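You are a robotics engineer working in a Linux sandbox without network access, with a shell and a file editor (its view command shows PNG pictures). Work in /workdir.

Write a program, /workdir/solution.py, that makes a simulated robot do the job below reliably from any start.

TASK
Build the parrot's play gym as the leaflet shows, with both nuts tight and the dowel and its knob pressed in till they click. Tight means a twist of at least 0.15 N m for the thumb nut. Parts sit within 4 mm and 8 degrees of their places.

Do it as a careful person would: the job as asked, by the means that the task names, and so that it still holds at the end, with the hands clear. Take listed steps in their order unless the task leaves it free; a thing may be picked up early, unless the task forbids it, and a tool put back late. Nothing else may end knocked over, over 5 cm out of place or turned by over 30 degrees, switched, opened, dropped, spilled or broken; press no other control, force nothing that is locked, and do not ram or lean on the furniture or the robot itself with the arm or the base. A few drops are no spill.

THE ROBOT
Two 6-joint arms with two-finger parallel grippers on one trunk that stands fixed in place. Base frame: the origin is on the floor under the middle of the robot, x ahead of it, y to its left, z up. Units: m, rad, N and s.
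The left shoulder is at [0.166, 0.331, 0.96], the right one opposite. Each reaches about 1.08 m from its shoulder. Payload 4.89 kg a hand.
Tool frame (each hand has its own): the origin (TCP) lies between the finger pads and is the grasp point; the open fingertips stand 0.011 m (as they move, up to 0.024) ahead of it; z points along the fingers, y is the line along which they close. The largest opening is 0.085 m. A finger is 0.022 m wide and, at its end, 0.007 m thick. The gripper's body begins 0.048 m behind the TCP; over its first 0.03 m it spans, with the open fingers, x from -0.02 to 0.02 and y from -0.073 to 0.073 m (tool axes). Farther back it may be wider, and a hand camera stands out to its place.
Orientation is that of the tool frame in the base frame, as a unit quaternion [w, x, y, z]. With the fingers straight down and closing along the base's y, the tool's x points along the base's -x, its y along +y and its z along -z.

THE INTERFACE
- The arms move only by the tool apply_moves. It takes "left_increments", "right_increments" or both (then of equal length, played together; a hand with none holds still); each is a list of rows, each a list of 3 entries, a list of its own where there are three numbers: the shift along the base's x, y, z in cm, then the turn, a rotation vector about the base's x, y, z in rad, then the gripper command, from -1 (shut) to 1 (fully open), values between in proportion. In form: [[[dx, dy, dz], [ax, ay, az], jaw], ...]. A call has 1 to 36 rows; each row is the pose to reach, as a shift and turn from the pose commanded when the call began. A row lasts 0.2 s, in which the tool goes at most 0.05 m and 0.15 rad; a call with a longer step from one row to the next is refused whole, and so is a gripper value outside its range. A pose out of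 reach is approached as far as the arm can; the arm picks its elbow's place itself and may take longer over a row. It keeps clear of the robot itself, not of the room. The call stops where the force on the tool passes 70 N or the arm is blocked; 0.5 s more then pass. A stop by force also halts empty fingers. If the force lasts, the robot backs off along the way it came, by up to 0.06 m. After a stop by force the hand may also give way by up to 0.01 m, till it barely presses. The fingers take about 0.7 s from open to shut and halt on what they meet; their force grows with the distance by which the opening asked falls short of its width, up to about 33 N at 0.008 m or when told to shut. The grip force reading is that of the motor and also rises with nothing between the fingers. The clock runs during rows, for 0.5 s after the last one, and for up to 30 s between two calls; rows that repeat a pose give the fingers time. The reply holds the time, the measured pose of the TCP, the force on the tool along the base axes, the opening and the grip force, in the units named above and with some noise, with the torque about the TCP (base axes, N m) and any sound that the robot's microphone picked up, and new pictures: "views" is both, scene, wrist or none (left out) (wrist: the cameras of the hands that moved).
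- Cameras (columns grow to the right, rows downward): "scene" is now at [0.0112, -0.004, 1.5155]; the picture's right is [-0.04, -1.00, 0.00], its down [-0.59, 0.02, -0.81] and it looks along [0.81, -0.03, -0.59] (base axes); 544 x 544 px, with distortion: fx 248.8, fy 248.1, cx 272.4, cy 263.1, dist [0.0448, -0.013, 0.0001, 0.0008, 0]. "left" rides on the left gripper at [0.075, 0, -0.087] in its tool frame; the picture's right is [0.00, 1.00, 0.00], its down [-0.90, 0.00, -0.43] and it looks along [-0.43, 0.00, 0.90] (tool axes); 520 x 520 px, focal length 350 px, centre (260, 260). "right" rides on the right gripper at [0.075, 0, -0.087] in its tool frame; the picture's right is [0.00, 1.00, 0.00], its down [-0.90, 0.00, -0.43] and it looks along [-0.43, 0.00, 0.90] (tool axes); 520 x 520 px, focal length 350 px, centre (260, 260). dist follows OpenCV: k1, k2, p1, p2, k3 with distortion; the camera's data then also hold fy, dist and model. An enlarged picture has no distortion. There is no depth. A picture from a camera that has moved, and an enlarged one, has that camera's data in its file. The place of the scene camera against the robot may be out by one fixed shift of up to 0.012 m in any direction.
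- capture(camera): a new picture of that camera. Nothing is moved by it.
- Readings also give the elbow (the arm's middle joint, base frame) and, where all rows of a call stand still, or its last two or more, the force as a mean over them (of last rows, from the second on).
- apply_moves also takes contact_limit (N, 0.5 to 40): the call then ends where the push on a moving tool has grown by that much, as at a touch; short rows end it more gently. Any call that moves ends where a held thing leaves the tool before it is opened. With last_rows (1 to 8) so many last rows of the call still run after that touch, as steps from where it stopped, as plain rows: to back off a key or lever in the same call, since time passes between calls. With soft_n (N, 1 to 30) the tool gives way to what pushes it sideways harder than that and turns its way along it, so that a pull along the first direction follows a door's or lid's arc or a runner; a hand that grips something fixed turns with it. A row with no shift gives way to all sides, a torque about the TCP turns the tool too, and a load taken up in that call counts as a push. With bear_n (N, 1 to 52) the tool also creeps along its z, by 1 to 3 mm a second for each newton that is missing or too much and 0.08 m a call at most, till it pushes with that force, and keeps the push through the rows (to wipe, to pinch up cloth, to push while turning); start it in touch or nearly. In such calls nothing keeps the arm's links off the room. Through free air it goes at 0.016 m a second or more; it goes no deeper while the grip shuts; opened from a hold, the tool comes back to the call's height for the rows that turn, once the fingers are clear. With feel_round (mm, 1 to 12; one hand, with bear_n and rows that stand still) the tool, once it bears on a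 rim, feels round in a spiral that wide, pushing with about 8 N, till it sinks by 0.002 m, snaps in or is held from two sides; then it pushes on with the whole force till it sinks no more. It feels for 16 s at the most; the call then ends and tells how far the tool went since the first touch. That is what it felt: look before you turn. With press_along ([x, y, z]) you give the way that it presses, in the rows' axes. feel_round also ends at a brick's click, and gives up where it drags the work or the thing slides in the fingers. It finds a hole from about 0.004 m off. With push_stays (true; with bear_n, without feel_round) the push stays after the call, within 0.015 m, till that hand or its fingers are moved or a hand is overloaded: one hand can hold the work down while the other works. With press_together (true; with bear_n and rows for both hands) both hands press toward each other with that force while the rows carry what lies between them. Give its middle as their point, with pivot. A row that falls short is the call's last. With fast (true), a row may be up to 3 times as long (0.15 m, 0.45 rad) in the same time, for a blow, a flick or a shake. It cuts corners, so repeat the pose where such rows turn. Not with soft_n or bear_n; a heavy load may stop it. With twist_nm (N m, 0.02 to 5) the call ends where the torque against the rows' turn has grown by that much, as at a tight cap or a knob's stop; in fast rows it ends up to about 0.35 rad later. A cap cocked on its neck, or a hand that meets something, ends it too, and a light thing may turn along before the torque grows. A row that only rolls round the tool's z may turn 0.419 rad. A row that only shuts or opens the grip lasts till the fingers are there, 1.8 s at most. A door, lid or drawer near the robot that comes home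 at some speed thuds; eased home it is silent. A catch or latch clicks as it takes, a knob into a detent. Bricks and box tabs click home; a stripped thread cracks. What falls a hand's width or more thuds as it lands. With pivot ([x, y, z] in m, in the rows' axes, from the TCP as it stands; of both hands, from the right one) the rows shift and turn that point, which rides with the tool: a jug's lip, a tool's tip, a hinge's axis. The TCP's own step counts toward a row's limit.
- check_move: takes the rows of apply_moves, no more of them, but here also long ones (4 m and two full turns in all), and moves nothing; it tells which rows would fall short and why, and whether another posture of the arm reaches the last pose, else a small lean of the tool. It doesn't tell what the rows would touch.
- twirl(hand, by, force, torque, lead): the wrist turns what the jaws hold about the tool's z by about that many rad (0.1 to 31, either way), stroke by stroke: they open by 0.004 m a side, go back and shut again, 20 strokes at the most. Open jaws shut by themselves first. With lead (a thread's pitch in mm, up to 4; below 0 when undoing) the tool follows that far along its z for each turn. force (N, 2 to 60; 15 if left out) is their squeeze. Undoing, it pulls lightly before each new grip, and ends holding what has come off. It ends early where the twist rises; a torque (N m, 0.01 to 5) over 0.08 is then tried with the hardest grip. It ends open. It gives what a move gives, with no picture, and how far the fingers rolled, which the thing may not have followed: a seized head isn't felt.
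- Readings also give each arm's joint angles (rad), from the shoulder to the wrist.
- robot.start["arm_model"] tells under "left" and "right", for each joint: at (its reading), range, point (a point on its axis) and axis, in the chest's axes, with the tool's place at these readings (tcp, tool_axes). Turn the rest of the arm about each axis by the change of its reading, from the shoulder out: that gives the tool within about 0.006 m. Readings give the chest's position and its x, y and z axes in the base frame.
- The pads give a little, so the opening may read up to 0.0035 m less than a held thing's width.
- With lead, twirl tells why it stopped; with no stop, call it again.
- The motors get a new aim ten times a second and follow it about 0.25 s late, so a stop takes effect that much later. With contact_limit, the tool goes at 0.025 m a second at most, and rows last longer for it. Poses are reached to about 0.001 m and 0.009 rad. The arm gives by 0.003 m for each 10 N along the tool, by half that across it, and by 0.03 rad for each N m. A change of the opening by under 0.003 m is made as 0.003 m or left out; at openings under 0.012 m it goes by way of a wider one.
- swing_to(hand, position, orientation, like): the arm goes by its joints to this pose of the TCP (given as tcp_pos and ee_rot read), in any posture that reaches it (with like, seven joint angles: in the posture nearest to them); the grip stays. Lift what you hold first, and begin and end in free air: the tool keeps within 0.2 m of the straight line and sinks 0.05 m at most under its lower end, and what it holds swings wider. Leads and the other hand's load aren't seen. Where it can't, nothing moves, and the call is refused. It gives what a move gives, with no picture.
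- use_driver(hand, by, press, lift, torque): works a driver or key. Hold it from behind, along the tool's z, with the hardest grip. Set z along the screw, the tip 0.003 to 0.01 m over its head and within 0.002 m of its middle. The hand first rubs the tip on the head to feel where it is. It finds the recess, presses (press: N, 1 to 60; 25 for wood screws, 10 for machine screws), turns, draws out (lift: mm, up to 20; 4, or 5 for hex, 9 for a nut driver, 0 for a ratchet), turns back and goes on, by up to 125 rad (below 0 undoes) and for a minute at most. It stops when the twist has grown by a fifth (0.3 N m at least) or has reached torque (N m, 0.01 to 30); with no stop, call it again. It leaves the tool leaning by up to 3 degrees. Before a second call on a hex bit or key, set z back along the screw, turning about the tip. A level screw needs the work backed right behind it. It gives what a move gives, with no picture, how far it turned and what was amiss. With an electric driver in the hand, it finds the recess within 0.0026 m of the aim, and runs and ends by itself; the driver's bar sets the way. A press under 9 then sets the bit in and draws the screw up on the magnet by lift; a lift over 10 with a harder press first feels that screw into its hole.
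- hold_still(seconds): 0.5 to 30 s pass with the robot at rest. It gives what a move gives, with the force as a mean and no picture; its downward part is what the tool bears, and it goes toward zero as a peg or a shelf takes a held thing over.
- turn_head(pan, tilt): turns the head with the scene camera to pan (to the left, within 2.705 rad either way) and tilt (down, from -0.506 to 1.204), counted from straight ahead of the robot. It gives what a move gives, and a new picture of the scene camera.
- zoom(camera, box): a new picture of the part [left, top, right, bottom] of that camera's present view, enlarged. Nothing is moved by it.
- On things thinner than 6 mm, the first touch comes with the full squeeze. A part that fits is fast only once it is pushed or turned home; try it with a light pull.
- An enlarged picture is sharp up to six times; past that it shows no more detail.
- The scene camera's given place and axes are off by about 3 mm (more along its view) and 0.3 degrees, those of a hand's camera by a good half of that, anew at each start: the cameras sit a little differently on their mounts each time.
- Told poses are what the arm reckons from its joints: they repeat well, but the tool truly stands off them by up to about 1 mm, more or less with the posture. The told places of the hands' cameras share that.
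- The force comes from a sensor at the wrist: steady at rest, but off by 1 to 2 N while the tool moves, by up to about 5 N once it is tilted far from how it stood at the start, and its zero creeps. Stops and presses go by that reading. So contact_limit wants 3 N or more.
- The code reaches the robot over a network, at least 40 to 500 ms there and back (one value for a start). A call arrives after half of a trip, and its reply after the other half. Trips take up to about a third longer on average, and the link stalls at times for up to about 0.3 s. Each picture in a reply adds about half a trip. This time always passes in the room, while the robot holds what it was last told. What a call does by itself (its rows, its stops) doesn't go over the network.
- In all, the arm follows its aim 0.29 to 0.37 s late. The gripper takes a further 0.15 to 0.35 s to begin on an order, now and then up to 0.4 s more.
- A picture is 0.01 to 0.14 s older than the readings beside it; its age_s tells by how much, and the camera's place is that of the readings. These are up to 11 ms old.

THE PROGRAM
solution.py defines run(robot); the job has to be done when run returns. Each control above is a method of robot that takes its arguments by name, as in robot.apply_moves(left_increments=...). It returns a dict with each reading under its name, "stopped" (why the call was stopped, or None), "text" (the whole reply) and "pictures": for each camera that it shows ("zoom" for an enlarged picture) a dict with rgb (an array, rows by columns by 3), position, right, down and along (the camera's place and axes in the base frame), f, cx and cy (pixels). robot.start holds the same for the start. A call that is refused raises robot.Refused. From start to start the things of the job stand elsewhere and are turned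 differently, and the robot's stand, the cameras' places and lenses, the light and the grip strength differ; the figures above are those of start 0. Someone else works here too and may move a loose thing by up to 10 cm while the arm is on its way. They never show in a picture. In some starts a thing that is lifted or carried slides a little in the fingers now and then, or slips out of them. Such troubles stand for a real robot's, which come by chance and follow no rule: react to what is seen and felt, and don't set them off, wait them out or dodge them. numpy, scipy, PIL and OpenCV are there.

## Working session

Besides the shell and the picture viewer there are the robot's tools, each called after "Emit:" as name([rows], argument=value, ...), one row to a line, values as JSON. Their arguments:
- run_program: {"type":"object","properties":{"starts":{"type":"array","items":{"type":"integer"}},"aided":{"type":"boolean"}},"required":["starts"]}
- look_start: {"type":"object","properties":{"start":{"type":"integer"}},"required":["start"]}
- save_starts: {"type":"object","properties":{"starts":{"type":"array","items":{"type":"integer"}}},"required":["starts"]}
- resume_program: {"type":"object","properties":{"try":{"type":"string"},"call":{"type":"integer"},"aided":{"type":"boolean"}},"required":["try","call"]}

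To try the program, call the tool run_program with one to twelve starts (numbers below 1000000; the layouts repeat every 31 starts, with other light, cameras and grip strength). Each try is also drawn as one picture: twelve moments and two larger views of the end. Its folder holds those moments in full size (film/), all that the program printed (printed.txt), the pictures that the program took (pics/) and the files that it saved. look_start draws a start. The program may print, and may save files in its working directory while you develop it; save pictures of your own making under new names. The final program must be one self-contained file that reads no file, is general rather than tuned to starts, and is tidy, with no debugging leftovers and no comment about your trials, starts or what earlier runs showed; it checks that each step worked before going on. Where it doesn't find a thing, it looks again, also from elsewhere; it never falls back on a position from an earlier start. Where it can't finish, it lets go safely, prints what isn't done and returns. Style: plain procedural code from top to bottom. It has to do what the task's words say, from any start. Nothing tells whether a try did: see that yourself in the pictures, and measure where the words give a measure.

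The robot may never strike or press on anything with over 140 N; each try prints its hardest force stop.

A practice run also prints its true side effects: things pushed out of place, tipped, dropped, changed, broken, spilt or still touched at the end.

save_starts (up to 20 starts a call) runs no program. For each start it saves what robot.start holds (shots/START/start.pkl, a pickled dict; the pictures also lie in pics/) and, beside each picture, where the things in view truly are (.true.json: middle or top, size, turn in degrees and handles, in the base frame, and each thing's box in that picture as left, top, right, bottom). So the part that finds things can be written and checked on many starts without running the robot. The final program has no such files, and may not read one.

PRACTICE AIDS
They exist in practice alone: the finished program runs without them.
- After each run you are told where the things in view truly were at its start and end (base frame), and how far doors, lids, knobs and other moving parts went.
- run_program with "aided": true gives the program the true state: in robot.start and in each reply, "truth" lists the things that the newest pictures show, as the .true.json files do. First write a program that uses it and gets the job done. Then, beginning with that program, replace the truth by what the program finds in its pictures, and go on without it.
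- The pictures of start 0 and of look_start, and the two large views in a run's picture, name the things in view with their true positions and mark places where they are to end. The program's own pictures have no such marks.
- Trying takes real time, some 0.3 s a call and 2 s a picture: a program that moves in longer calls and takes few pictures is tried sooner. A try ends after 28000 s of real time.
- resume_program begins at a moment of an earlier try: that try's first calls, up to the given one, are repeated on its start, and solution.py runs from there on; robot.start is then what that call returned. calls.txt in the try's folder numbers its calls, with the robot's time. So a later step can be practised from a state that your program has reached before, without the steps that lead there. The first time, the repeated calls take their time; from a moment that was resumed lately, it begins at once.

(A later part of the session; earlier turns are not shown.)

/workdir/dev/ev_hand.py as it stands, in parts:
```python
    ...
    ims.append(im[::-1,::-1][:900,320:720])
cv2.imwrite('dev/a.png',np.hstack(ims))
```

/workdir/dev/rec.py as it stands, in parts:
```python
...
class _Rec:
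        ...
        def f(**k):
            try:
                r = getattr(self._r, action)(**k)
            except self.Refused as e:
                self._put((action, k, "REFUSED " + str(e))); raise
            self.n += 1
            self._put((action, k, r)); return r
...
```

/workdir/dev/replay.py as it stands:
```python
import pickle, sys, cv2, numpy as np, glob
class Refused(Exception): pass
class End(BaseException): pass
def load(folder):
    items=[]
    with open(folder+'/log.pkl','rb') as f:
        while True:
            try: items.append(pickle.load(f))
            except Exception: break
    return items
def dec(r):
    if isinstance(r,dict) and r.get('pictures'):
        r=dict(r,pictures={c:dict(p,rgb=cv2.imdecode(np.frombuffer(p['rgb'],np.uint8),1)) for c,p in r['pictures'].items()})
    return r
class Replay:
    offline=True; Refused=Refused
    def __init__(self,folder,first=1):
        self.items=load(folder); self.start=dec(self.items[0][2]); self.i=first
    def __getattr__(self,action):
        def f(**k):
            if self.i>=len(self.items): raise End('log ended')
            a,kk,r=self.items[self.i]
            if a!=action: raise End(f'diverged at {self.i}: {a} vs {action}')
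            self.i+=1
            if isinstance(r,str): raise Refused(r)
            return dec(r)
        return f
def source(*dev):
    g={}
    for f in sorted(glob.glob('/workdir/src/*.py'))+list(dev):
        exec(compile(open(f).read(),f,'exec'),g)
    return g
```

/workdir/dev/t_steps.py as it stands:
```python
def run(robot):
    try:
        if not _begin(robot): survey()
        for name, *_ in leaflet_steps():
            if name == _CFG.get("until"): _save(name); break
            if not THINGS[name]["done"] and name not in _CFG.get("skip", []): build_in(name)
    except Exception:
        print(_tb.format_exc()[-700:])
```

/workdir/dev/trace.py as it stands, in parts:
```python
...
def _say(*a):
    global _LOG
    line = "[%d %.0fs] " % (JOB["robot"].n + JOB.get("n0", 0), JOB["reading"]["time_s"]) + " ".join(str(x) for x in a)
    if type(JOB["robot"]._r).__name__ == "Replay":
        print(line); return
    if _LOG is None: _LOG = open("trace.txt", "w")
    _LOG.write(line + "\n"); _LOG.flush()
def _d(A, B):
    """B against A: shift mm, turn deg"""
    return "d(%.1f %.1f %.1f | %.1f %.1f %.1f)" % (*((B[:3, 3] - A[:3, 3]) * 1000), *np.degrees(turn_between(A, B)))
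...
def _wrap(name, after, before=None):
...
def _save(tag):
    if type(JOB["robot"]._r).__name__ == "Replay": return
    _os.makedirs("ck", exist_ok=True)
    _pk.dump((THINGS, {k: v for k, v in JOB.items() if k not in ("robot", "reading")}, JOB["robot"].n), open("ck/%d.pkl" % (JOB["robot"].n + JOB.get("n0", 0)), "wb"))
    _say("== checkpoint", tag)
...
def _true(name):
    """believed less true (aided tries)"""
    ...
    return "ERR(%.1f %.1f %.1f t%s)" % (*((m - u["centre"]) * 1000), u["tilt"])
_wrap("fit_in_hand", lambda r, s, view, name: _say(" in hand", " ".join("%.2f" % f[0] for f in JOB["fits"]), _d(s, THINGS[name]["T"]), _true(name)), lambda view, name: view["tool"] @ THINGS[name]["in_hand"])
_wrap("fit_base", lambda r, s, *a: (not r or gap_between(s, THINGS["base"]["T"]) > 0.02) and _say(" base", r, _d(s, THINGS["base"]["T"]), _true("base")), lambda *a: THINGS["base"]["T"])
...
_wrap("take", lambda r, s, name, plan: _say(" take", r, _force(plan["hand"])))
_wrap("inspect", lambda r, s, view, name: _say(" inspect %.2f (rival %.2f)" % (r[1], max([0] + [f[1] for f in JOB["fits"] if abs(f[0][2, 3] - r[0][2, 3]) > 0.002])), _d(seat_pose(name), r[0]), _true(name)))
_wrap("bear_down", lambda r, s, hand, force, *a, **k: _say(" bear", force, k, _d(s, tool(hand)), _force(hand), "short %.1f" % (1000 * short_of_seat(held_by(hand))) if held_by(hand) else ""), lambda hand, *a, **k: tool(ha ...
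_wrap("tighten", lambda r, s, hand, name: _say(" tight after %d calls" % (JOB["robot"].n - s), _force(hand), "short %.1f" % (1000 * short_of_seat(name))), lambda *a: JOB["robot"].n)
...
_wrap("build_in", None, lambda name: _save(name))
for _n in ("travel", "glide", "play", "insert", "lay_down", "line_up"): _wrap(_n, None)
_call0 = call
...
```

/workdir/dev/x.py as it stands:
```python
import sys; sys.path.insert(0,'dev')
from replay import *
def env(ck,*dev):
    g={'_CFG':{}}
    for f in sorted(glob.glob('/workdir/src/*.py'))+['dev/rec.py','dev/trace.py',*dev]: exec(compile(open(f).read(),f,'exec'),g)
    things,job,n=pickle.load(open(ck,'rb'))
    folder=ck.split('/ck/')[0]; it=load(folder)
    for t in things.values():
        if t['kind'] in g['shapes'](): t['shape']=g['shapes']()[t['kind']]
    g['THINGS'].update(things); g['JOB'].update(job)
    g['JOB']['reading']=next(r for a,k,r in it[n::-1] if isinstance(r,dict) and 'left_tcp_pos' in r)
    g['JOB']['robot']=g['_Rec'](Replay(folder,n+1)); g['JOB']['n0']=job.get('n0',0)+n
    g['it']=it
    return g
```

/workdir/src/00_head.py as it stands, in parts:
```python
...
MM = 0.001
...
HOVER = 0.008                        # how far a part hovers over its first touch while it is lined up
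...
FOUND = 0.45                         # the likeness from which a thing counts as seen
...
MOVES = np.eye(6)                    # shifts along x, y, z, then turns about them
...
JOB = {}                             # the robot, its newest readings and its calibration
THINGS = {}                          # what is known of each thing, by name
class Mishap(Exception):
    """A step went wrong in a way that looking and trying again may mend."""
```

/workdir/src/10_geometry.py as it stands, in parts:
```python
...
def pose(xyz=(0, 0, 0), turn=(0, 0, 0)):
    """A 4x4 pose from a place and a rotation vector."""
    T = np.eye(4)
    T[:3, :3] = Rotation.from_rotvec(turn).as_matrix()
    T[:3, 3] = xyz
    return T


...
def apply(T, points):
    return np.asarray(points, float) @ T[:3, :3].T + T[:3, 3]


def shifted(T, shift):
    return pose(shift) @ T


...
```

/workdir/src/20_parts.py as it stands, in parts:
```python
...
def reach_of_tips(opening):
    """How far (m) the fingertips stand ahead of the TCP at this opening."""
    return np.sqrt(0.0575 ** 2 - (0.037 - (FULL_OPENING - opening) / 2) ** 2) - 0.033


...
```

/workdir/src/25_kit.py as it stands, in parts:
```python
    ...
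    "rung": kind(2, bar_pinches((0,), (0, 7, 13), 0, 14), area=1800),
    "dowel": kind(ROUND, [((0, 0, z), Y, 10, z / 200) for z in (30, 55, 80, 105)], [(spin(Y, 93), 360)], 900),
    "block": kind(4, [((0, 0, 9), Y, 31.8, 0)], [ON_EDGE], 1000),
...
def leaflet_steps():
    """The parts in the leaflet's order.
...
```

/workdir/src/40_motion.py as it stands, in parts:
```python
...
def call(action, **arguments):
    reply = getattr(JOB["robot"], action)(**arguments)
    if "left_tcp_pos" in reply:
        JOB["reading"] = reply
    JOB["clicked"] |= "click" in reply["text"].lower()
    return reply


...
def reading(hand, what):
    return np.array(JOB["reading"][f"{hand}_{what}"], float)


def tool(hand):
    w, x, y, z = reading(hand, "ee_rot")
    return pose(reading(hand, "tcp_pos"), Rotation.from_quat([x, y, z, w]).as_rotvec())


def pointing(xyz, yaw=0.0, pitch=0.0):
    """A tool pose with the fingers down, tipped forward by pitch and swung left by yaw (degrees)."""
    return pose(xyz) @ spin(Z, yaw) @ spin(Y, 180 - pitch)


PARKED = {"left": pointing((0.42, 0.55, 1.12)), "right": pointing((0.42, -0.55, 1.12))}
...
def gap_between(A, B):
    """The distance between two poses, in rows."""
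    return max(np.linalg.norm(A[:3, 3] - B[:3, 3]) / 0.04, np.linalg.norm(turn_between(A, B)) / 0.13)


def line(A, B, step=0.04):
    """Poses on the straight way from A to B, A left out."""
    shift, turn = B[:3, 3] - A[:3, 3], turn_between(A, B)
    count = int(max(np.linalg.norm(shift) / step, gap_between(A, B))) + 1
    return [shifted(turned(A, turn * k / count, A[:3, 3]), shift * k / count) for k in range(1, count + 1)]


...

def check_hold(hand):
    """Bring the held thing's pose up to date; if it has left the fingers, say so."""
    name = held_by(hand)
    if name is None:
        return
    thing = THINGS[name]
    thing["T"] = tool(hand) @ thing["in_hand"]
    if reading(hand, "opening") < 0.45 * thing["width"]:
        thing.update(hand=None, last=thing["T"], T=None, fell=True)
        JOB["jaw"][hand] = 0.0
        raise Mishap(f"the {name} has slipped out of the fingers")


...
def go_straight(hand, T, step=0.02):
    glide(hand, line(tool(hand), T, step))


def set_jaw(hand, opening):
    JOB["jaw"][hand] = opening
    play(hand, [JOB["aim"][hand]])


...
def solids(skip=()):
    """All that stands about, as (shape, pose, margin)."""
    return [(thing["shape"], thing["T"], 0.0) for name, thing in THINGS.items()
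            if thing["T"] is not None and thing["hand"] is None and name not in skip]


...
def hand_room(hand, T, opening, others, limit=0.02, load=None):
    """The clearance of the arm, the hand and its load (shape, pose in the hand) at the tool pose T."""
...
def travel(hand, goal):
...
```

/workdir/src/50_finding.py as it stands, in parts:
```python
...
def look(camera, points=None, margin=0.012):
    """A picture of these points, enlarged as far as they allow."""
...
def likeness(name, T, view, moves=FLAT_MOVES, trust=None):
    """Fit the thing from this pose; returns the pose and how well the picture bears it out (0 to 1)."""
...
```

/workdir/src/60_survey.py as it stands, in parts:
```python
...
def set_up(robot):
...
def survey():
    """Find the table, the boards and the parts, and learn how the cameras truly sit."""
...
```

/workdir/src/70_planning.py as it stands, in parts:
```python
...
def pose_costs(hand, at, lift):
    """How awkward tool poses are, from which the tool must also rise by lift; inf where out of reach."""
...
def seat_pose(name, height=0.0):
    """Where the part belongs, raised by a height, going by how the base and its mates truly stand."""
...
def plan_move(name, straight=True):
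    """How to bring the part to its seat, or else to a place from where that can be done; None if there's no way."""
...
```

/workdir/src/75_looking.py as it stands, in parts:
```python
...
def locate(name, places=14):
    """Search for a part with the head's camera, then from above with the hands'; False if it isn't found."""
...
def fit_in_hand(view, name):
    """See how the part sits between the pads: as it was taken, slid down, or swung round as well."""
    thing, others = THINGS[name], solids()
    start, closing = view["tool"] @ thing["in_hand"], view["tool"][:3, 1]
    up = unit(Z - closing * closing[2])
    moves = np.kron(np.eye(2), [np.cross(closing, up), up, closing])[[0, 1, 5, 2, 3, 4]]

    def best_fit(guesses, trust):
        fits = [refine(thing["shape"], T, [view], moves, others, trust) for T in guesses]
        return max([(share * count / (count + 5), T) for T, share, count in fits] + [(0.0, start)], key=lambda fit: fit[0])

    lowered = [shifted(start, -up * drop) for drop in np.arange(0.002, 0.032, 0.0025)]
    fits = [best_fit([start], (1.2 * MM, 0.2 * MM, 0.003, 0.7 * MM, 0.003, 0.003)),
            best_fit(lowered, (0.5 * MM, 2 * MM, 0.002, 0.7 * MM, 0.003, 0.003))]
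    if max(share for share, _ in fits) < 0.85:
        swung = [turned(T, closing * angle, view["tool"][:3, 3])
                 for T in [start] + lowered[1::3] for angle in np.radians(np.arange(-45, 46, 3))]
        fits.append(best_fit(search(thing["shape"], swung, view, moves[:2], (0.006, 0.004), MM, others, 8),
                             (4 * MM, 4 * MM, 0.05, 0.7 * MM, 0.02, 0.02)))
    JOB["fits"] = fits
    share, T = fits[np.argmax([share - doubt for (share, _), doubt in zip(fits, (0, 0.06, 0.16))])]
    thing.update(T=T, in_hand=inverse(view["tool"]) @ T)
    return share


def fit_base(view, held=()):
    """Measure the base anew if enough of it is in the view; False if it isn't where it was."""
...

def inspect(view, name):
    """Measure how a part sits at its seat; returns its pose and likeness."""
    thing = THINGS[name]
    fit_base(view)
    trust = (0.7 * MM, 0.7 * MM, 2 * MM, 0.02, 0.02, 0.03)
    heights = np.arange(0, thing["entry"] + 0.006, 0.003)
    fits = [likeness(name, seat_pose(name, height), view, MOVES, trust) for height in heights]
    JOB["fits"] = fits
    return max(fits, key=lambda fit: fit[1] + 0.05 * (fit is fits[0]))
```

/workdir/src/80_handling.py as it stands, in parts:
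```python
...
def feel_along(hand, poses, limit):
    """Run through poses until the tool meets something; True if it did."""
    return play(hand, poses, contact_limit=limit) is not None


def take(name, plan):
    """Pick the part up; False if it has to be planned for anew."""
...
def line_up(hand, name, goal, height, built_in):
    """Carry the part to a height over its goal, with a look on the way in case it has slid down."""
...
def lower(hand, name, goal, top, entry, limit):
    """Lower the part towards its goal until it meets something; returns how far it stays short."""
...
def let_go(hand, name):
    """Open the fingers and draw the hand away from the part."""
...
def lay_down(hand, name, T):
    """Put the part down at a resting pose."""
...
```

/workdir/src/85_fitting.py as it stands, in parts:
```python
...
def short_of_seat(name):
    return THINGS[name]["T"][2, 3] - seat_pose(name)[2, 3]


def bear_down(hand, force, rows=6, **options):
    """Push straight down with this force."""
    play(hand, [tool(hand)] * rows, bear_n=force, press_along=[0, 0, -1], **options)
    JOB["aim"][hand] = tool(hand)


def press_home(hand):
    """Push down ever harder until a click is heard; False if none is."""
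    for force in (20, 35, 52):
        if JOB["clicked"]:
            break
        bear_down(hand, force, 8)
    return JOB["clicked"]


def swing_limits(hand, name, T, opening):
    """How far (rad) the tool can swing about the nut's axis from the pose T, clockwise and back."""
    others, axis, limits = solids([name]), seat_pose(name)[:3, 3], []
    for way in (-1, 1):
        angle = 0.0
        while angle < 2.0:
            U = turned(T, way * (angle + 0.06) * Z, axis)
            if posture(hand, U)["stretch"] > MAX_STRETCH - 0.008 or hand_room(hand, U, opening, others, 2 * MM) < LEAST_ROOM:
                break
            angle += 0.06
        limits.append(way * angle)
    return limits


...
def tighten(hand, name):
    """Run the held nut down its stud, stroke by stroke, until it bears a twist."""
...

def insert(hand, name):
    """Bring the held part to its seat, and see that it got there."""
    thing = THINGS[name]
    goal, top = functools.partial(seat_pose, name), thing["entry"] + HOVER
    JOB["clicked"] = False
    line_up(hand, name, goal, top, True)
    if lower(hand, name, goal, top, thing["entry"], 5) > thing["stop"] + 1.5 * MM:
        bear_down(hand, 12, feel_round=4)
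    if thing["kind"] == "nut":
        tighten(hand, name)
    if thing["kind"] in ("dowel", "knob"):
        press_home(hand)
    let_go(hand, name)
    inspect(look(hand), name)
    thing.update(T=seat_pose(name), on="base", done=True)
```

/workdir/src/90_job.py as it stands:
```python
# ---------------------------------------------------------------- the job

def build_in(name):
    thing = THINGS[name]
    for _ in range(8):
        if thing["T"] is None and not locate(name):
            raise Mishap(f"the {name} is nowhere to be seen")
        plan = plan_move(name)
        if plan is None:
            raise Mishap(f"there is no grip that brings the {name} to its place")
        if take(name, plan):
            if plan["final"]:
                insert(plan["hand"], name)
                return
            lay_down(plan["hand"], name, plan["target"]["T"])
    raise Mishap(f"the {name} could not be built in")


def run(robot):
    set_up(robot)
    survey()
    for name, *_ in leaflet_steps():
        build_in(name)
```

```bash
cd /workdir; cut -c1-250 runs/014_start0/trace.txt; cat runs/014_start0/printed.txt | head -20
```

```text
[175 455s] == checkpoint left ladder side
[175 455s] plan left ladder side left c1.0 t10 a-4 undr s0.693 -> t10 a1 undr s0.703  grip [ 7. -0. 82.] (3s)
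[178 467s]  sight left ladder side True d(-0.2 -0.1 0.0 | 0.0 0.0 0.1) ERR(-0.7 -0.8 0.2 t0)
[182 476s]  take True F[ 0.1  1.3 -0.8] T[-0.17 -0.01 -0.01] o12.0
[184 481s]  in hand 0.83 0.76 0.85 d(0.5 -0.5 0.0 | -0.0 0.0 0.0) ERR(0.2 -1.1 -0.0 t0)
[186 484s]  in hand 0.87 0.83 d(0.0 0.1 0.0 | 0.0 0.0 -0.0) ERR(0.4 -1.2 -0.0 t0)
[187 488s]  lower short 8.6 dF [ 0.5 -0.5 -0.9] stopped
[188 506s]   text: the left tool went since the first touch: [-0.0007, -0.0016, -0.0006]
[188 506s]  bear 12 {'feel_round': 4} d(-0.6 -1.4 -10.3 | 0.6 0.5 1.0) F[-0.6  2.5  7.8] T[-0.11  0.22 -0.21] o12.0 short -1.7
[191 510s]  base True d(-0.1 -0.3 0.0 | 0.0 0.0 0.6) ERR(-0.3 -0.8 0.7 t0)
[191 510s]  inspect 0.93 (rival 0.77) d(-0.3 -0.2 -0.8 | -0.1 0.3 0.2) ERR(0.8 -1.2 -0.4 t0)
[191 510s] == checkpoint right ladder side
[191 510s] plan right ladder side left c1.1 t20 a-4 undr s0.619 -> t20 a1 undr s0.660  grip [-22.   0.  59.] (1s)
[193 514s]  sight right ladder side True d(0.3 -0.1 0.0 | 0.0 0.0 0.1) ERR(-0.3 -0.8 0.2 t0)
[197 524s]  take True F[ 1.1  0.7 -1. ] T[-0.1   0.15 -0.03] o12.0
[199 529s]  in hand 0.88 0.90 d(0.5 -0.5 0.0 | 0.0 -0.0 -0.0) ERR(0.5 -0.4 0.4 t0)
[201 531s]  in hand 0.90 0.91 d(0.1 -0.0 -0.0 | 0.0 -0.0 -0.0) ERR(0.5 -0.6 0.3 t0)
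[202 535s]  lower short 9.5 dF [-0.6 -0.1  1.1] stopped
[203 538s]   text: the left tool went since the first touch: [-0.0003, 0.0003, -0.0101]
[203 538s]   STOP stopped in row 6 (left hand): it sank and bears again, or is held from two sides; the commanded pose is now the measured one
[203 538s]  bear 12 {'feel_round': 4} d(-0.7 0.2 -10.7 | 0.1 -0.6 -0.3) F[-0.4  1.5  2. ] T[-0.13 -0.05  0.03] o12.0 short -0.9
[206 541s]  inspect 0.90 (rival 0.80) d(-0.0 -0.3 -1.0 | -0.1 -0.2 -0.2) ERR(-0.1 -0.9 0.3 t0)
[206 541s] == checkpoint red rung
[206 541s] plan red rung left c1.2 t0 a0 undr s0.517 -> t0 a0 undr s0.699  grip [ 0.  0. 17.] (0s)
[208 546s]  sight red rung True d(-0.7 -0.1 0.0 | 0.0 0.0 0.1) ERR(-0.3 -0.8 0.7 t0)
[212 555s]  take True F[-0.1  0.8  0.8] T[-0.09 -0.05 -0.01] o13.9
[214 562s]  in hand 0.92 0.92 d(-1.1 -0.5 0.0 | -0.0 0.0 0.1) ERR(0.4 -0.7 0.2 t0)
[214 562s]  base True d(-0.4 0.1 0.0 | 0.0 0.0 0.2) ERR(-0.4 -0.8 0.7 t0)
[214 562s]  mate left ladder side d(0.0 -0.0 0.0 | -0.1 0.1 0.0) lean 0.11
[214 562s]  mate right ladder side d(-0.1 -0.2 0.0 | 0.2 -0.2 -0.0) lean 0.28
[216 565s]  in hand 0.92 0.92 d(-0.1 -0.0 0.0 | -0.0 -0.0 0.1) ERR(-0.9 -0.7 0.4 t0)
[216 565s]  mate left ladder side d(0.1 0.0 0.0 | -0.1 -0.1 -0.0) lean 0.18
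[217 570s]  lower short -1.0 dF [0.4 0.7 1. ] stopped
[220 574s]  inspect 0.81 (rival 0.53) d(-0.2 0.2 -1.4 | -0.0 -0.3 -0.5) ERR(-0.5 -0.2 0.3 t6)
[220 574s] == checkpoint yellow rung
[220 574s] plan yellow rung left c1.1 t0 a0 undr s0.568 -> t0 a0 undr s0.732  grip [ 0.  0. 17.] (0s)
[222 578s]  sight yellow rung True d(-1.5 -0.8 0.0 | 0.0 0.0 -0.2) ERR(-0.1 -0.8 0.7 t0)
[226 587s]  take True F[ 0.   0.6 -0.4] T[-0.06 -0.01  0.  ] o13.9
[228 590s]  in hand 0.91 0.91 d(-0.6 0.4 -0.0 | 0.0 0.0 0.0) ERR(-0.5 -1.0 -0.4 t0)
[228 590s]  mate left ladder side d(0.1 -0.1 0.0 | 0.1 0.1 -0.0) lean 0.16
[228 590s]  mate right ladder side d(-0.1 -0.3 0.0 | -0.1 0.1 0.0) lean 0.18
[230 593s]  in hand 0.92 0.92 d(-0.0 0.1 0.0 | -0.0 0.0 0.0) ERR(-0.3 -1.5 0.2 t0)
[230 593s]  mate left ladder side d(0.0 -0.1 0.0 | -0.2 -0.1 0.0) lean 0.26
[230 593s]  mate right ladder side d(-0.0 -0.1 0.0 | -0.0 -0.0 -0.0) lean 0.17
[231 598s]  lower short -0.8 dF [-1.7  0.2  0.4] stopped
[234 602s]  inspect 0.97 (rival 0.78) d(0.7 -0.2 -0.6 | 0.3 0.4 0.6) ERR(-1.4 0.1 0.5 t3)
[234 602s] == checkpoint green rung
[234 602s] plan green rung left c1.2 t0 a0 undr s0.603 -> t0 a0 undr s0.767  grip [ 0.  0. 17.] (0s)
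[236 609s]  sight green rung True d(-1.9 0.3 0.0 | 0.0 0.0 1.3) ERR(-0.8 -0.6 0.7 t0)
[240 618s]  take True F[-0.1  0.4  0.5] T[-0.03 -0.05  0.01] o13.9
[242 625s]  in hand 0.87 0.86 d(-0.6 -0.4 0.0 | -0.0 0.0 -0.0) ERR(0.5 -0.8 0.3 t1)
[242 625s]  mate left ladder side d(0.1 -0.0 0.0 | 0.2 -0.1 -0.0) lean 0.10
[242 625s]  mate right ladder side d(0.2 0.0 0.0 | 0.1 0.3 0.0) lean 0.26
[244 628s]  in hand 0.91 0.91 d(-0.1 -0.1 0.0 | -0.0 0.0 -0.0) ERR(-0.3 -1.2 -0.4 t1)
[244 628s]  mate left ladder side d(-0.0 0.0 0.0 | -0.2 0.0 -0.0) lean 0.29
[244 628s]  mate right ladder side d(0.1 0.0 0.0 | -0.1 -0.1 0.0) lean 0.16
[245 633s]  lower short -0.8 dF [ 0.6  1.3 -0.1] stopped
[248 636s]  inspect 0.96 (rival 0.57) d(0.5 -0.5 -1.0 | 0.2 0.4 0.1) ERR(-0.9 -0.5 0.4 t3)
[248 636s] == checkpoint blue rung
[252 642s]  locate blue rung True (1028.3 388.7 749.7 y147.9 l0.0)
[252 642s] plan blue rung left c4.8 t21 a39 undr s0.797 -> t21 a-49 undr s0.596 STAGE(675.0 -75.0 749.7 y60.0 l0.0) grip [ 3.  1. 22.] (0s)
[254 651s]  sight blue rung True d(-2.4 -0.9 0.0 | 0.0 0.0 0.1) ERR(-0.1 -1.1 0.7 t0)
[258 659s]  take True F[ 0.7  0.2 -0.2] T[-0.07  0.11  0.03] o13.9
[260 666s]  in hand 0.81 0.89 d(-0.5 -0.8 -0.9 | 0.0 -0.0 0.0) ERR(-0.9 0.4 0.9 t2)
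[262 668s]  in hand 0.93 0.88 d(0.3 -0.2 0.0 | 0.0 0.0 0.0) ERR(-0.6 0.0 0.1 t2)
[263 672s]  lower short 0.6 dF [-0.2  0.1  0.5] stopped
[265 675s] plan blue rung left c2.3 t13 a60 undr s0.691 -> t13 a1 undr s0.744  grip [-5.  0. 20.] (0s)
[267 677s]  sight blue rung True d(1.0 -0.5 0.0 | 0.0 0.0 0.2) ERR(0.0 -0.5 0.7 t0)
[271 686s]  take True F[ 0.6 -0.3 -0.4] T[0.04 0.09 0.01] o13.9
[273 690s]  in hand 0.92 0.92 d(-0.6 0.3 -0.1 | -0.0 0.0 0.0) ERR(-0.3 -0.8 -0.7 t1)
[273 690s]  mate left ladder side d(0.1 0.2 0.0 | 0.0 -0.1 0.0) lean 0.31
[273 690s]  mate right ladder side d(0.4 0.1 0.0 | -0.6 -0.3 0.0) lean 0.47
[275 693s]  in hand 0.92 0.92 d(-0.0 0.0 0.0 | -0.0 0.0 0.0) ERR(-1.0 -0.9 0.3 t1)
[275 693s]  mate left ladder side d(0.0 -0.0 0.0 | 0.0 -0.0 -0.0) lean 0.30
[275 693s]  mate right ladder side d(0.2 -0.1 0.0 | -0.1 -0.1 0.0) lean 0.58
[276 698s]  lower short -1.0 dF [-0.3  0.6 -0.1] stopped
[279 702s]  inspect 0.90 (rival 0.59) d(0.5 0.1 -0.6 | 0.3 0.4 0.2) ERR(-1.6 -0.3 0.2 t5)
[279 702s] == checkpoint dowel
[279 702s] plan dowel left c1.2 t10 a-4 undr s0.689 -> t10 a-14 undr s0.742  grip [ -1.   0. 112.] (1s)
[281 708s]  sight dowel True d(0.1 0.2 0.0 | 0.0 0.0 0.0) true?
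[285 717s]  take True F[0.3 0.5 0.1] T[-0.07  0.05  0.01] o10.0
[287 721s]  in hand 0.57 0.52 0.73 d(13.6 -3.4 -21.2 | -1.7 -6.3 -0.0) true?
[289 724s]  in hand 0.82 0.83 0.82 d(-0.0 -0.1 0.0 | -0.0 0.0 -0.0) true?
[290 729s]  lower short -3.5 dF [ 0.3 -0.5 -0.2] -
[291 732s]  bear 20 {} d(0.5 -0.5 -5.2 | -0.1 -0.5 0.0) F[ 1.3  0.5 19.8] T[-0.03  0.11 -0.01] o10.0 short -8.7
[292 734s]  bear 35 {} d(1.1 -0.1 -25.6 | -0.2 -0.1 -0.0) F[ 2.3 -0.3 18. ] T[-0.13 -0.03  0.02] o9.6 short -34.3
[293 737s]  bear 52 {} d(0.6 -0.3 -18.0 | 0.0 0.2 -0.0) F[-0.3  1.3 49.8] T[ 0.07  0.75 -0.01] o9.6 short -52.3
[296 741s]  inspect 0.55 (rival 0.56) d(0.3 0.4 0.3 | 0.6 -0.3 -0.0) true?
[296 741s] == checkpoint blue block
[296 741s] plan blue block right c2.8 t30 a35 undr s0.523 -> t30 a91 undr s0.751  grip [ 0. -3. 29.] (0s)
[299 753s]  sight blue block True d(0.7 -0.1 0.0 | 0.0 0.0 -0.6) ERR(-0.9 -0.7 0.2 t0)
[303 762s]  take True F[-0.1 -0.3 -1.2] T[ 0.04 -0.08 -0.02] o31.9
[305 765s]  in hand 0.88 0.59 d(0.9 0.4 -0.0 | -0.0 0.0 0.0) ERR(-1.2 0.2 -0.0 t0)
[305 765s]  base True d(-0.8 -0.6 0.0 | 0.0 0.0 0.3) ERR(-0.9 -1.7 0.7 t0)
[307 768s]  in hand 0.95 0.95 d(0.4 0.0 -0.0 | -0.0 -0.0 0.0) ERR(-0.1 0.5 -0.2 t0)
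[309 778s]  lower short 14.3 dF [-0.5  0.3  0.5] stopped
[310 796s]   text: the right tool went since the first touch: [0.0028, 0.0013, 0.0]
[310 796s]  bear 12 {'feel_round': 4} d(2.7 1.1 0.1 | 0.1 -0.2 0.3) F[ 0.1 -3.   7.1] T[-0.05 -0.19 -0.14] o31.9 short 14.4
[313 800s]  base True d(0.2 0.7 0.0 | 0.0 0.0 -0.2) ERR(-0.4 -1.1 0.7 t0)
[313 800s]  inspect 0.23 (rival 0.25) d(-0.6 -0.0 0.0 | 0.1 -0.1 -0.8) ERR(6.2 6.6 11.6 t47)
[313 800s] == checkpoint orange wheel
[313 800s] plan orange wheel right c3.5 t30 a-12 undr s0.680 -> t30 a16 undr s0.693  grip [-4. -1. 29.] (2s)
[315 807s]  sight orange wheel True d(1.2 -0.1 0.0 | 0.0 0.0 0.0) ERR(-0.8 0.6 0.2 t0)
[319 816s]  take True F[ 0.3  0.2 -2.2] T[-0.07 -0.11 -0.04] o35.2
[321 819s]  in hand 0.87 0.87 d(-0.3 -0.1 0.0 | -0.0 -0.0 -0.0) ERR(-0.2 -0.4 -0.4 t0)
[321 819s]  base True d(-0.8 0.7 0.0 | 0.0 0.0 -0.1) ERR(-1.2 -0.4 0.7 t0)
[323 822s]  in hand 0.93 0.93 d(-0.1 -0.0 0.0 | -0.0 -0.0 0.0) ERR(-0.5 -0.7 0.3 t0)
[323 822s]  base True d(0.6 -0.2 0.0 | 0.0 0.0 -0.2) ERR(-0.6 -0.6 0.7 t0)
[324 830s]  lower short 11.5 dF [0.3 0.2 1.5] stopped
[325 836s]   text: the right tool went since the first touch: [-0.002, 0.0005, -0.0084]
[325 836s]   STOP stopped in row 6 (right hand): it sank and bears again, or is held from two sides; the commanded pose is now the measured one
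[325 836s]  bear 12 {'feel_round': 4} d(-2.1 0.4 -8.8 | -0.3 -0.6 0.0) F[-0.3 -0.5 -0.1] T[ 0.07 -0.05  0.01] o35.2 short 2.8
[328 841s]  base True d(-0.9 0.0 0.0 | 0.0 0.0 0.2) ERR(-1.5 -0.6 0.7 t0)
[328 841s]  inspect 0.18 (rival 0.15) d(0.1 -0.0 6.3 | 0.1 0.0 0.0) ERR(-14.9 -13.0 16.0 t50)
[328 841s] == checkpoint purple hexagon
[328 841s] plan purple hexagon right c3.4 t30 a52 undr s0.655 -> t30 a31 undr s0.689  grip [-3. -2. 30.] (2s)
[330 847s]  sight purple hexagon True d(0.2 -0.5 0.0 | 0.0 0.0 0.1) ERR(-0.7 -0.5 0.2 t0)
[334 856s]  take True F[-0.3 -0.4 -1.2] T[ 0.07 -0.08 -0.05] o34.8
[336 859s]  in hand 0.92 0.41 d(0.5 0.4 0.0 | -0.0 0.0 -0.0) ERR(-1.0 0.0 0.6 t0)
[336 859s]  base True d(0.7 0.2 0.0 | 0.0 0.0 -0.2) ERR(-0.8 -0.4 0.7 t0)
[338 862s]  in hand 0.90 0.93 d(0.1 0.1 -0.0 | -0.0 0.0 -0.0) ERR(-1.2 -0.3 -0.3 t0)
[339 870s]  lower short -2.8 dF [-0.3 -0.7  3.4] -
[342 874s]  base True d(1.0 0.0 0.0 | 0.0 0.0 0.2) ERR(0.1 -0.6 0.7 t0)
[342 874s]  inspect 0.23 (rival 0.20) d(0.0 0.1 0.8 | -0.1 -0.2 0.1) ERR(-5.0 6.7 11.4 t43)
[342 874s] == checkpoint yellow wheel
[342 874s] plan yellow wheel left c2.6 t10 a-42 undr s0.764 -> t10 a1 undr s0.740  grip [-3.  0. 28.] (6s)
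[345 892s]  sight yellow wheel True d(0.4 -0.8 0.0 | 0.0 0.0 0.0) ERR(-0.9 -0.7 0.2 t0)
[349 901s]  take True F[1.3 1.2 0.2] T[-0.16  0.18 -0.03] o37.6
[350 903s]   STOP stopped in row 6 (left hand): the held thing left the tool; the commanded pose is now the measured one
[350 903s] MISHAP in play the yellow wheel has slipped out of the fingers
"in_hand"])))
    ~~~~~~^^^^^^^^^^^^^^^^^^^^^^^^^^^^^^^^^^^^^^^^^^^^^^^^^^^^^^^^^^^^^^^^^^^^^^^^
  File "solution.py", line 1798, in g
    r = f(*a, **k)
  File "solution.py", line 806, in travel
    glide(hand, poses)
    ~~~~~^^^^^^^^^^^^^
  File "solution.py", line 1798, in g
    r = f(*a, **k)
  File "solution.py", line 671, in glide
    stopped = play(hand, poses + poses[-1:])
  File "solution.py", line 1798, in g
    r = f(*a, **k)
  File "solution.py", line 662, in play
    check_hold(hand)
    ~~~~~~~~~~^^^^^^
  File "solution.py", line 651, in check_hold
    raise Mishap(f"the {name} has slipped out of the fingers")
<run_path>.Mishap: the yellow wheel has slipped out of the fingers
```

```bash
cd /workdir && cat > dev/pic.py <<'E'
"""pic.py run cols size call... : montage of the pictures of these calls (numbers as in trace.txt), turned upright"""
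import sys; sys.path.insert(0,'dev')
from replay import *
import re
run=glob.glob('runs/%s*'%sys.argv[1])[0] if not sys.argv[1].startswith('runs') else sys.argv[1]
cols,size=int(sys.argv[2]),int(sys.argv[3])
it=load(run); n0=int(re.match(r'\[(\d+)',open(run+'/trace.txt').read()).group(1))
first=next(i for i in (0,) ); n0=n0 if n0>60 or 'load' in open(run+'/trace.txt').read()[:0] else 0
if len(sys.argv)>4 and sys.argv[4].startswith('n0='): n0=int(sys.argv.pop(4)[3:])
ims=[]
for arg in sys.argv[4:]:
    n,*crop=arg.split(':'); a,k,r=it[int(n)-n0]
    c,p=list(dec(r)['pictures'].items())[0]; im=p['rgb'][...,::-1]
    if k.get('camera') in('left','right'): im=im[::-1,::-1]
    if crop:
        x,y,w=map(int,crop[0].split(',')); im=im[y:y+w,x:x+w]
    im=cv2.resize(im,(size,size),interpolation=cv2.INTER_AREA if size<im.shape[0] else cv2.INTER_CUBIC); cv2.putText(im,n,(3,14),0,0.5,(0,0,255),1); ims.append(im)
while len(ims)%cols: ims.append(ims[0]*0)
cv2.imwrite('dev/a.png',np.vstack([np.hstack(ims[i:i+cols]) for i in range(0,len(ims),cols)]))
E
python dev/pic.py 014 3 440 281 287 289 296 307 313 && echo ok
```

```text
ok
```

View /workdir/dev/a.png

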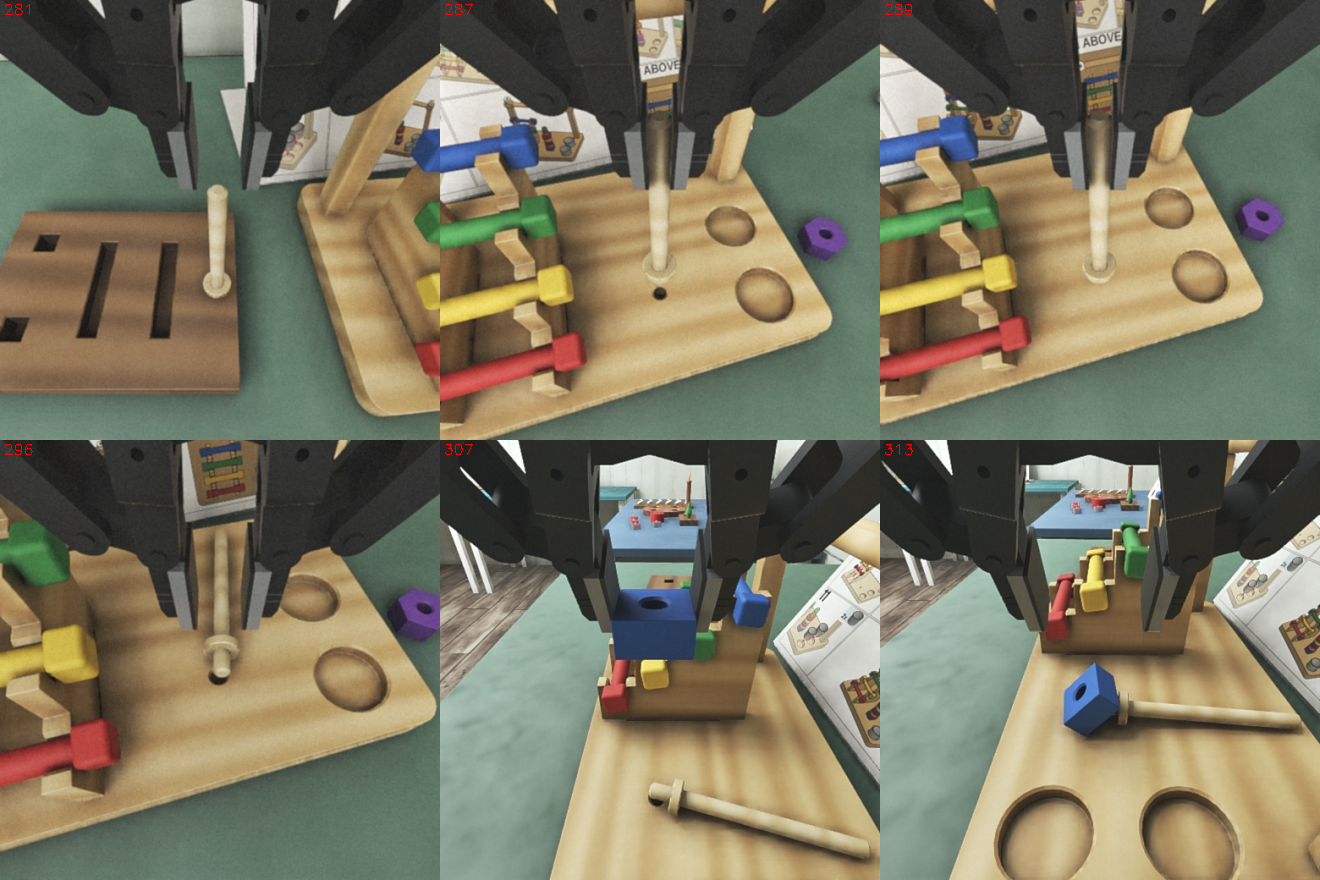

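```bash
cd /workdir && python - <<'E'
p='src/25_kit.py'; s=open(p).read()
s=s.replace('''[((0, 0, z), Y, 10, z / 200) for z in (30, 55, 80, 105)]''','''[((0, 0, z), Y, 10, z / 12) for z in (15, 22, 35, 55, 80)]''')
open(p,'w').write(s)

p='src/75_looking.py'; s=open(p).read()
s=s.replace("(0, 0.06, 0.16))","(0, 0.06, 9.16))")
a=s.index('def inspect')
s=s[:a]+'''def inspect(view, name):
    """Measure how a part sits at its seat; True if it is home, False if it is askew or isn't there."""
    thing = THINGS[name]
    fit_base(view)
    trust = (0.7 * MM, 0.7 * MM, 2 * MM, 0.02, 0.02, 0.03)
    heights = np.arange(0, thing["entry"] + 0.006, 0.003)
    fits = [likeness(name, seat_pose(name, height), view, MOVES, trust) for height in heights]
    JOB["fits"] = fits
    T, score = max(fits, key=lambda fit: fit[1] + 0.05 * (fit is fits[0]))
    home = score > FOUND and abs(T[2, 3] - seat_pose(name)[2, 3]) < 2.8 * MM
    if score > FOUND:
        thing.update(T=seat_pose(name) if home else T, on="base")
    else:
        thing.update(T=None, on=None, fell=True)
    return home


'''
open(p,'w').write(s)

p='src/40_motion.py'; s=open(p).read()
s=s.replace('''def check_hold(hand):
    """Bring the held thing's pose up to date; if it has left the fingers, say so."""''','''def check_hold(hand, stopped=None):
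    """Bring the held thing's pose up to date; if it has left the fingers, say so."""''')
s=s.replace('''    if reading(hand, "opening") < 0.45 * thing["width"]:''','''    if reading(hand, "opening") < 0.45 * thing["width"] or "left the tool" in (stopped or ""):''')
s=s.replace('''        check_hold(hand)
        if reply''','''        check_hold(hand, reply["stopped"])
        if reply''')
open(p,'w').write(s)

p='src/85_fitting.py'; s=open(p).read()
a=s.index('def press_home'); b=s.index('def swing_limits')
s=s[:a]+'''def press_home(hand, forces):
    """Push down ever harder until a click is heard."""
    for force in forces:
        if not JOB["clicked"]:
            bear_down(hand, force, 8)


def press_top(name):
    """Press on the part's top with the shut fingertips, held as upright as the reach allows."""
    thing, others = THINGS[name], solids([name])
    top = apply(thing["T"], thing["shape"]["high"] * Z)
    ways = [(hand, pointing(top, yaw, pitch) @ pose(-Z * reach_of_tips(0.0)))
            for hand in HANDS for yaw in range(-180, 180, 15) for pitch in range(0, 35, 4)]
    for hand, T in sorted(ways, key=lambda way: pose_costs(*way, 0.02) - 40 * (way[1][2, 2] + 1) * -1):
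        if pose_costs(hand, T, 0.02) < np.inf and hand_room(hand, shifted(T, -0.012 * Z), 0.0, others, 0.004) >= 0.004:
            set_jaw(hand, 0.0)
            travel(hand, shifted(T, 0.02 * Z))
            feel_along(hand, line(tool(hand), shifted(T, -0.01 * Z), 0.002), 5)
            press_home(hand, (25, 40, 52))
            go_straight(hand, shifted(T, 0.02 * Z))
            return


'''+s[b:]
a=s.index('def insert')
s=s[:a]+'''def work_in(hand, name):
    """Lower the lined-up part to its seat, feeling for the way in if it is held up; False if it stays out."""
    thing = THINGS[name]
    enough = thing["stop"] + 1.5 * MM
    lower(hand, name, functools.partial(seat_pose, name), thing["entry"] + HOVER, thing["entry"], 5)
    if short_of_seat(name) > enough:
        bear_down(hand, 10)
    if short_of_seat(name) > enough:
        bear_down(hand, 12, feel_round=4)
    return short_of_seat(name) < max(enough, thing["entry"] - 5 * MM)


def insert(hand, name):
    """Bring the held part to its seat and make it fast; True if it is seen to be home."""
    thing, goal = THINGS[name], functools.partial(seat_pose, name)
    JOB["clicked"] = False
    line_up(hand, name, goal, thing["entry"] + HOVER, True)
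    if not work_in(hand, name):
        raise Mishap(f"the {name} does not go in")
    if thing["kind"] == "nut":
        tighten(hand, name)
    if thing["kind"] == "dowel":
        press_home(hand, (18, 30, 42, 52))
    thing["T"] = seat_pose(name, max(0.0, short_of_seat(name)))
    let_go(hand, name)
    if thing["kind"] in ("dowel", "knob") and not JOB["clicked"]:
        press_top(name)
        hand = next(hand for hand in HANDS if gap_between(tool(hand), PARKED[hand]) > 0.5)
    return inspect(look(hand), name)


'''
open(p,'w').write(s)

open('src/90_job.py','w').write('''# ---------------------------------------------------------------- the job

def advance(name):
    """Bring the part one stage nearer to its seat; True once it is there."""
    thing = THINGS[name]
    if thing["hand"] is None:
        if thing["T"] is None and not locate(name):
            raise Mishap(f"the {name} is nowhere to be seen")
        plan = plan_move(name)
        if plan is None:
            raise Mishap(f"there is no grip that brings the {name} to its place")
        if not take(name, plan):
            return False
        if not plan["final"]:
            lay_down(plan["hand"], name, plan["target"]["T"])
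            return False
    return insert(thing["hand"], name)


def build_in(name):
    """Keep at a part until it is built in; False if mishaps keep that from it."""
    mishaps = 0
    for _ in range(10):
        try:
            if advance(name):
                THINGS[name]["done"] = True
                return True
        except Mishap as mishap:
            print(mishap)
            mishaps += 1
            if mishaps > 3:
                break
            hand = THINGS[name]["hand"]
            if hand:
                go_straight(hand, shifted(tool(hand), Z * max(0.0, THINGS[name]["entry"] + HOVER - short_of_seat(name))))
    return False


def run(robot):
    set_up(robot)
    survey()
    for name, *_ in leaflet_steps():
        build_in(name)
''')
p='dev/trace.py'; s=open(p).read()
a=s.index('_wrap("inspect"'); b=s.index('_wrap("bear_down"')
s=s[:a]+'''def _insp(r, s, view, name):
    T, sc = max(JOB["fits"], key=lambda f: f[1] + 0.05 * (f is JOB["fits"][0]))
    _say(" inspect", r, "%.2f (rival %.2f)" % (sc, max([0] + [f[1] for f in JOB["fits"] if abs(f[0][2, 3] - T[2, 3]) > 0.002])), _d(seat_pose(name), T), _true(name))
_wrap("inspect", _insp)
'''+s[b:]
s=s.replace('''_say(" in hand", " ".join("%.2f" % f[0] for f in JOB["fits"]), _d(s, THINGS[name]["T"]), _true(name))''','''_say(" in hand", " ".join("%.2f" % f[0] for f in JOB["fits"]), _d(s, THINGS[name]["T"]), _true(name), "ALT " + _d(s, JOB["fits"][2][1]) if len(JOB["fits"]) > 2 and JOB["fits"][2][0] > r + 0.08 else "")''')
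s=s.replace('''for _n in ("travel",''','''for _n in ("advance", "travel",''')
open(p,'w').write(s)
p='dev/t_steps.py'; s=open(p).read()
s=s.replace('''[]): build_in(name)''','''[]) and not build_in(name):
                _say("GAVE UP", name); _save(name); print("gave up", name); break''').replace("[-700:]","[-400:]")
open(p,'w').write(s)
E
python - <<'E'
import sys; sys.path.insert(0,'/workdir/dev')
from x import *
g=env('runs/014_start0/ck/279.pkl')
g['plan_move']('dowel')
E
echo '{"skip":["left nut"],"load":"/workdir/runs/014_start0/ck/279.pkl"}' > dev/cfg.json
python dev/build.py dev/rec.py dev/trace.py dev/t_steps.py
```

```text
[279 702s] plan dowel left c3.4 t30 a-4 undr s0.599 -> t30 a1 undr s0.667  grip [-10.  -0.  39.] (4s)
1929 lines
```

Emit:
resume_program(try="014_start0", call=279, aided=true)

```text
start 0: the program ran to its end; ended at 903 s after 64 calls; force stops 0; side effects: gym chew0 is still touched; picture: runs/015_start0/film.png
truly, at the start (base frame, m): play gym base middle [0.889, 0.073, 0.752], turned -90.0 degrees; perch post middle [0.86, 0.479, 0.841], turned -94.0 degrees; perch post middle [0.934, 0.474, 0.841], turned -94.0 degrees; long perch middle [0.67, 0.01, 0.749], turned -84.0 degrees; ladder side middle [0.891, 0.421, 0.814], turned -94.0 degrees; ladder side middle [0.887, 0.367, 0.814], turned -94.0 degrees; red rung middle [0.671, 0.272, 0.749], turned -95.0 degrees; yellow rung middle [0.738, 0.44, 0.749], turned -31.0 degrees; green rung middle [0.765, 0.314, 0.749], turned -103.0 degrees; blue rung middle [1.026, 0.389, 0.749], turned -122.0 degrees; blue chew block middle [0.764, -0.171, 0.749], turned 35.0 degrees; orange chew wheel middle [0.96, -0.388, 0.748], turned -40.0 degrees; purple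 chew block middle [0.873, -0.13, 0.749], turned -68.0 degrees; yellow chew wheel middle [0.692, -0.246, 0.748], turned -127.0 degrees; red chew block middle [0.694, -0.418, 0.749], turned -127.0 degrees; feed cup middle [0.845, -0.255, 0.758], turned 152.0 degrees
truly, at the end (base frame, m): play gym base middle [0.89, 0.074, 0.752], turned -89.0 degrees; perch post middle [0.961, -0.06, 0.844], turned -88.0 degrees; perch post middle [0.956, 0.21, 0.844], turned -89.0 degrees; long perch middle [0.958, 0.075, 0.924], turned -88.0 degrees; ladder side middle [0.861, 0.181, 0.817], turned -89.0 degrees; ladder side middle [0.862, 0.115, 0.817], turned -89.0 degrees; red rung middle [0.671, 0.272, 0.749], turned -95.0 degrees; yellow rung middle [0.738, 0.44, 0.749], turned -31.0 degrees; green rung middle [0.765, 0.314, 0.749], turned -103.0 degrees; blue rung middle [1.026, 0.389, 0.749], turned -122.0 degrees; blue chew block middle [0.849, 0.034, 0.892], turned 91.0 degrees; purple chew block middle [0.873, -0.13, 0.749], turned -68.0 degrees; yellow chew wheel middle [0.692, -0.246, 0.748], turned -127.0 degrees; feed cup middle [0.845, -0.255, 0.758], turned 152.0 degrees; thumb nut middle [1.058, -0.348, 0.748], turned 91.0 degrees; toy dowel middle [0.85, 0.033, 0.817], turned -74.0 degrees
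the blue block does not go in
the blue block does not go in
the blue block does not go in
the blue block does not go in
gave up blue block
```

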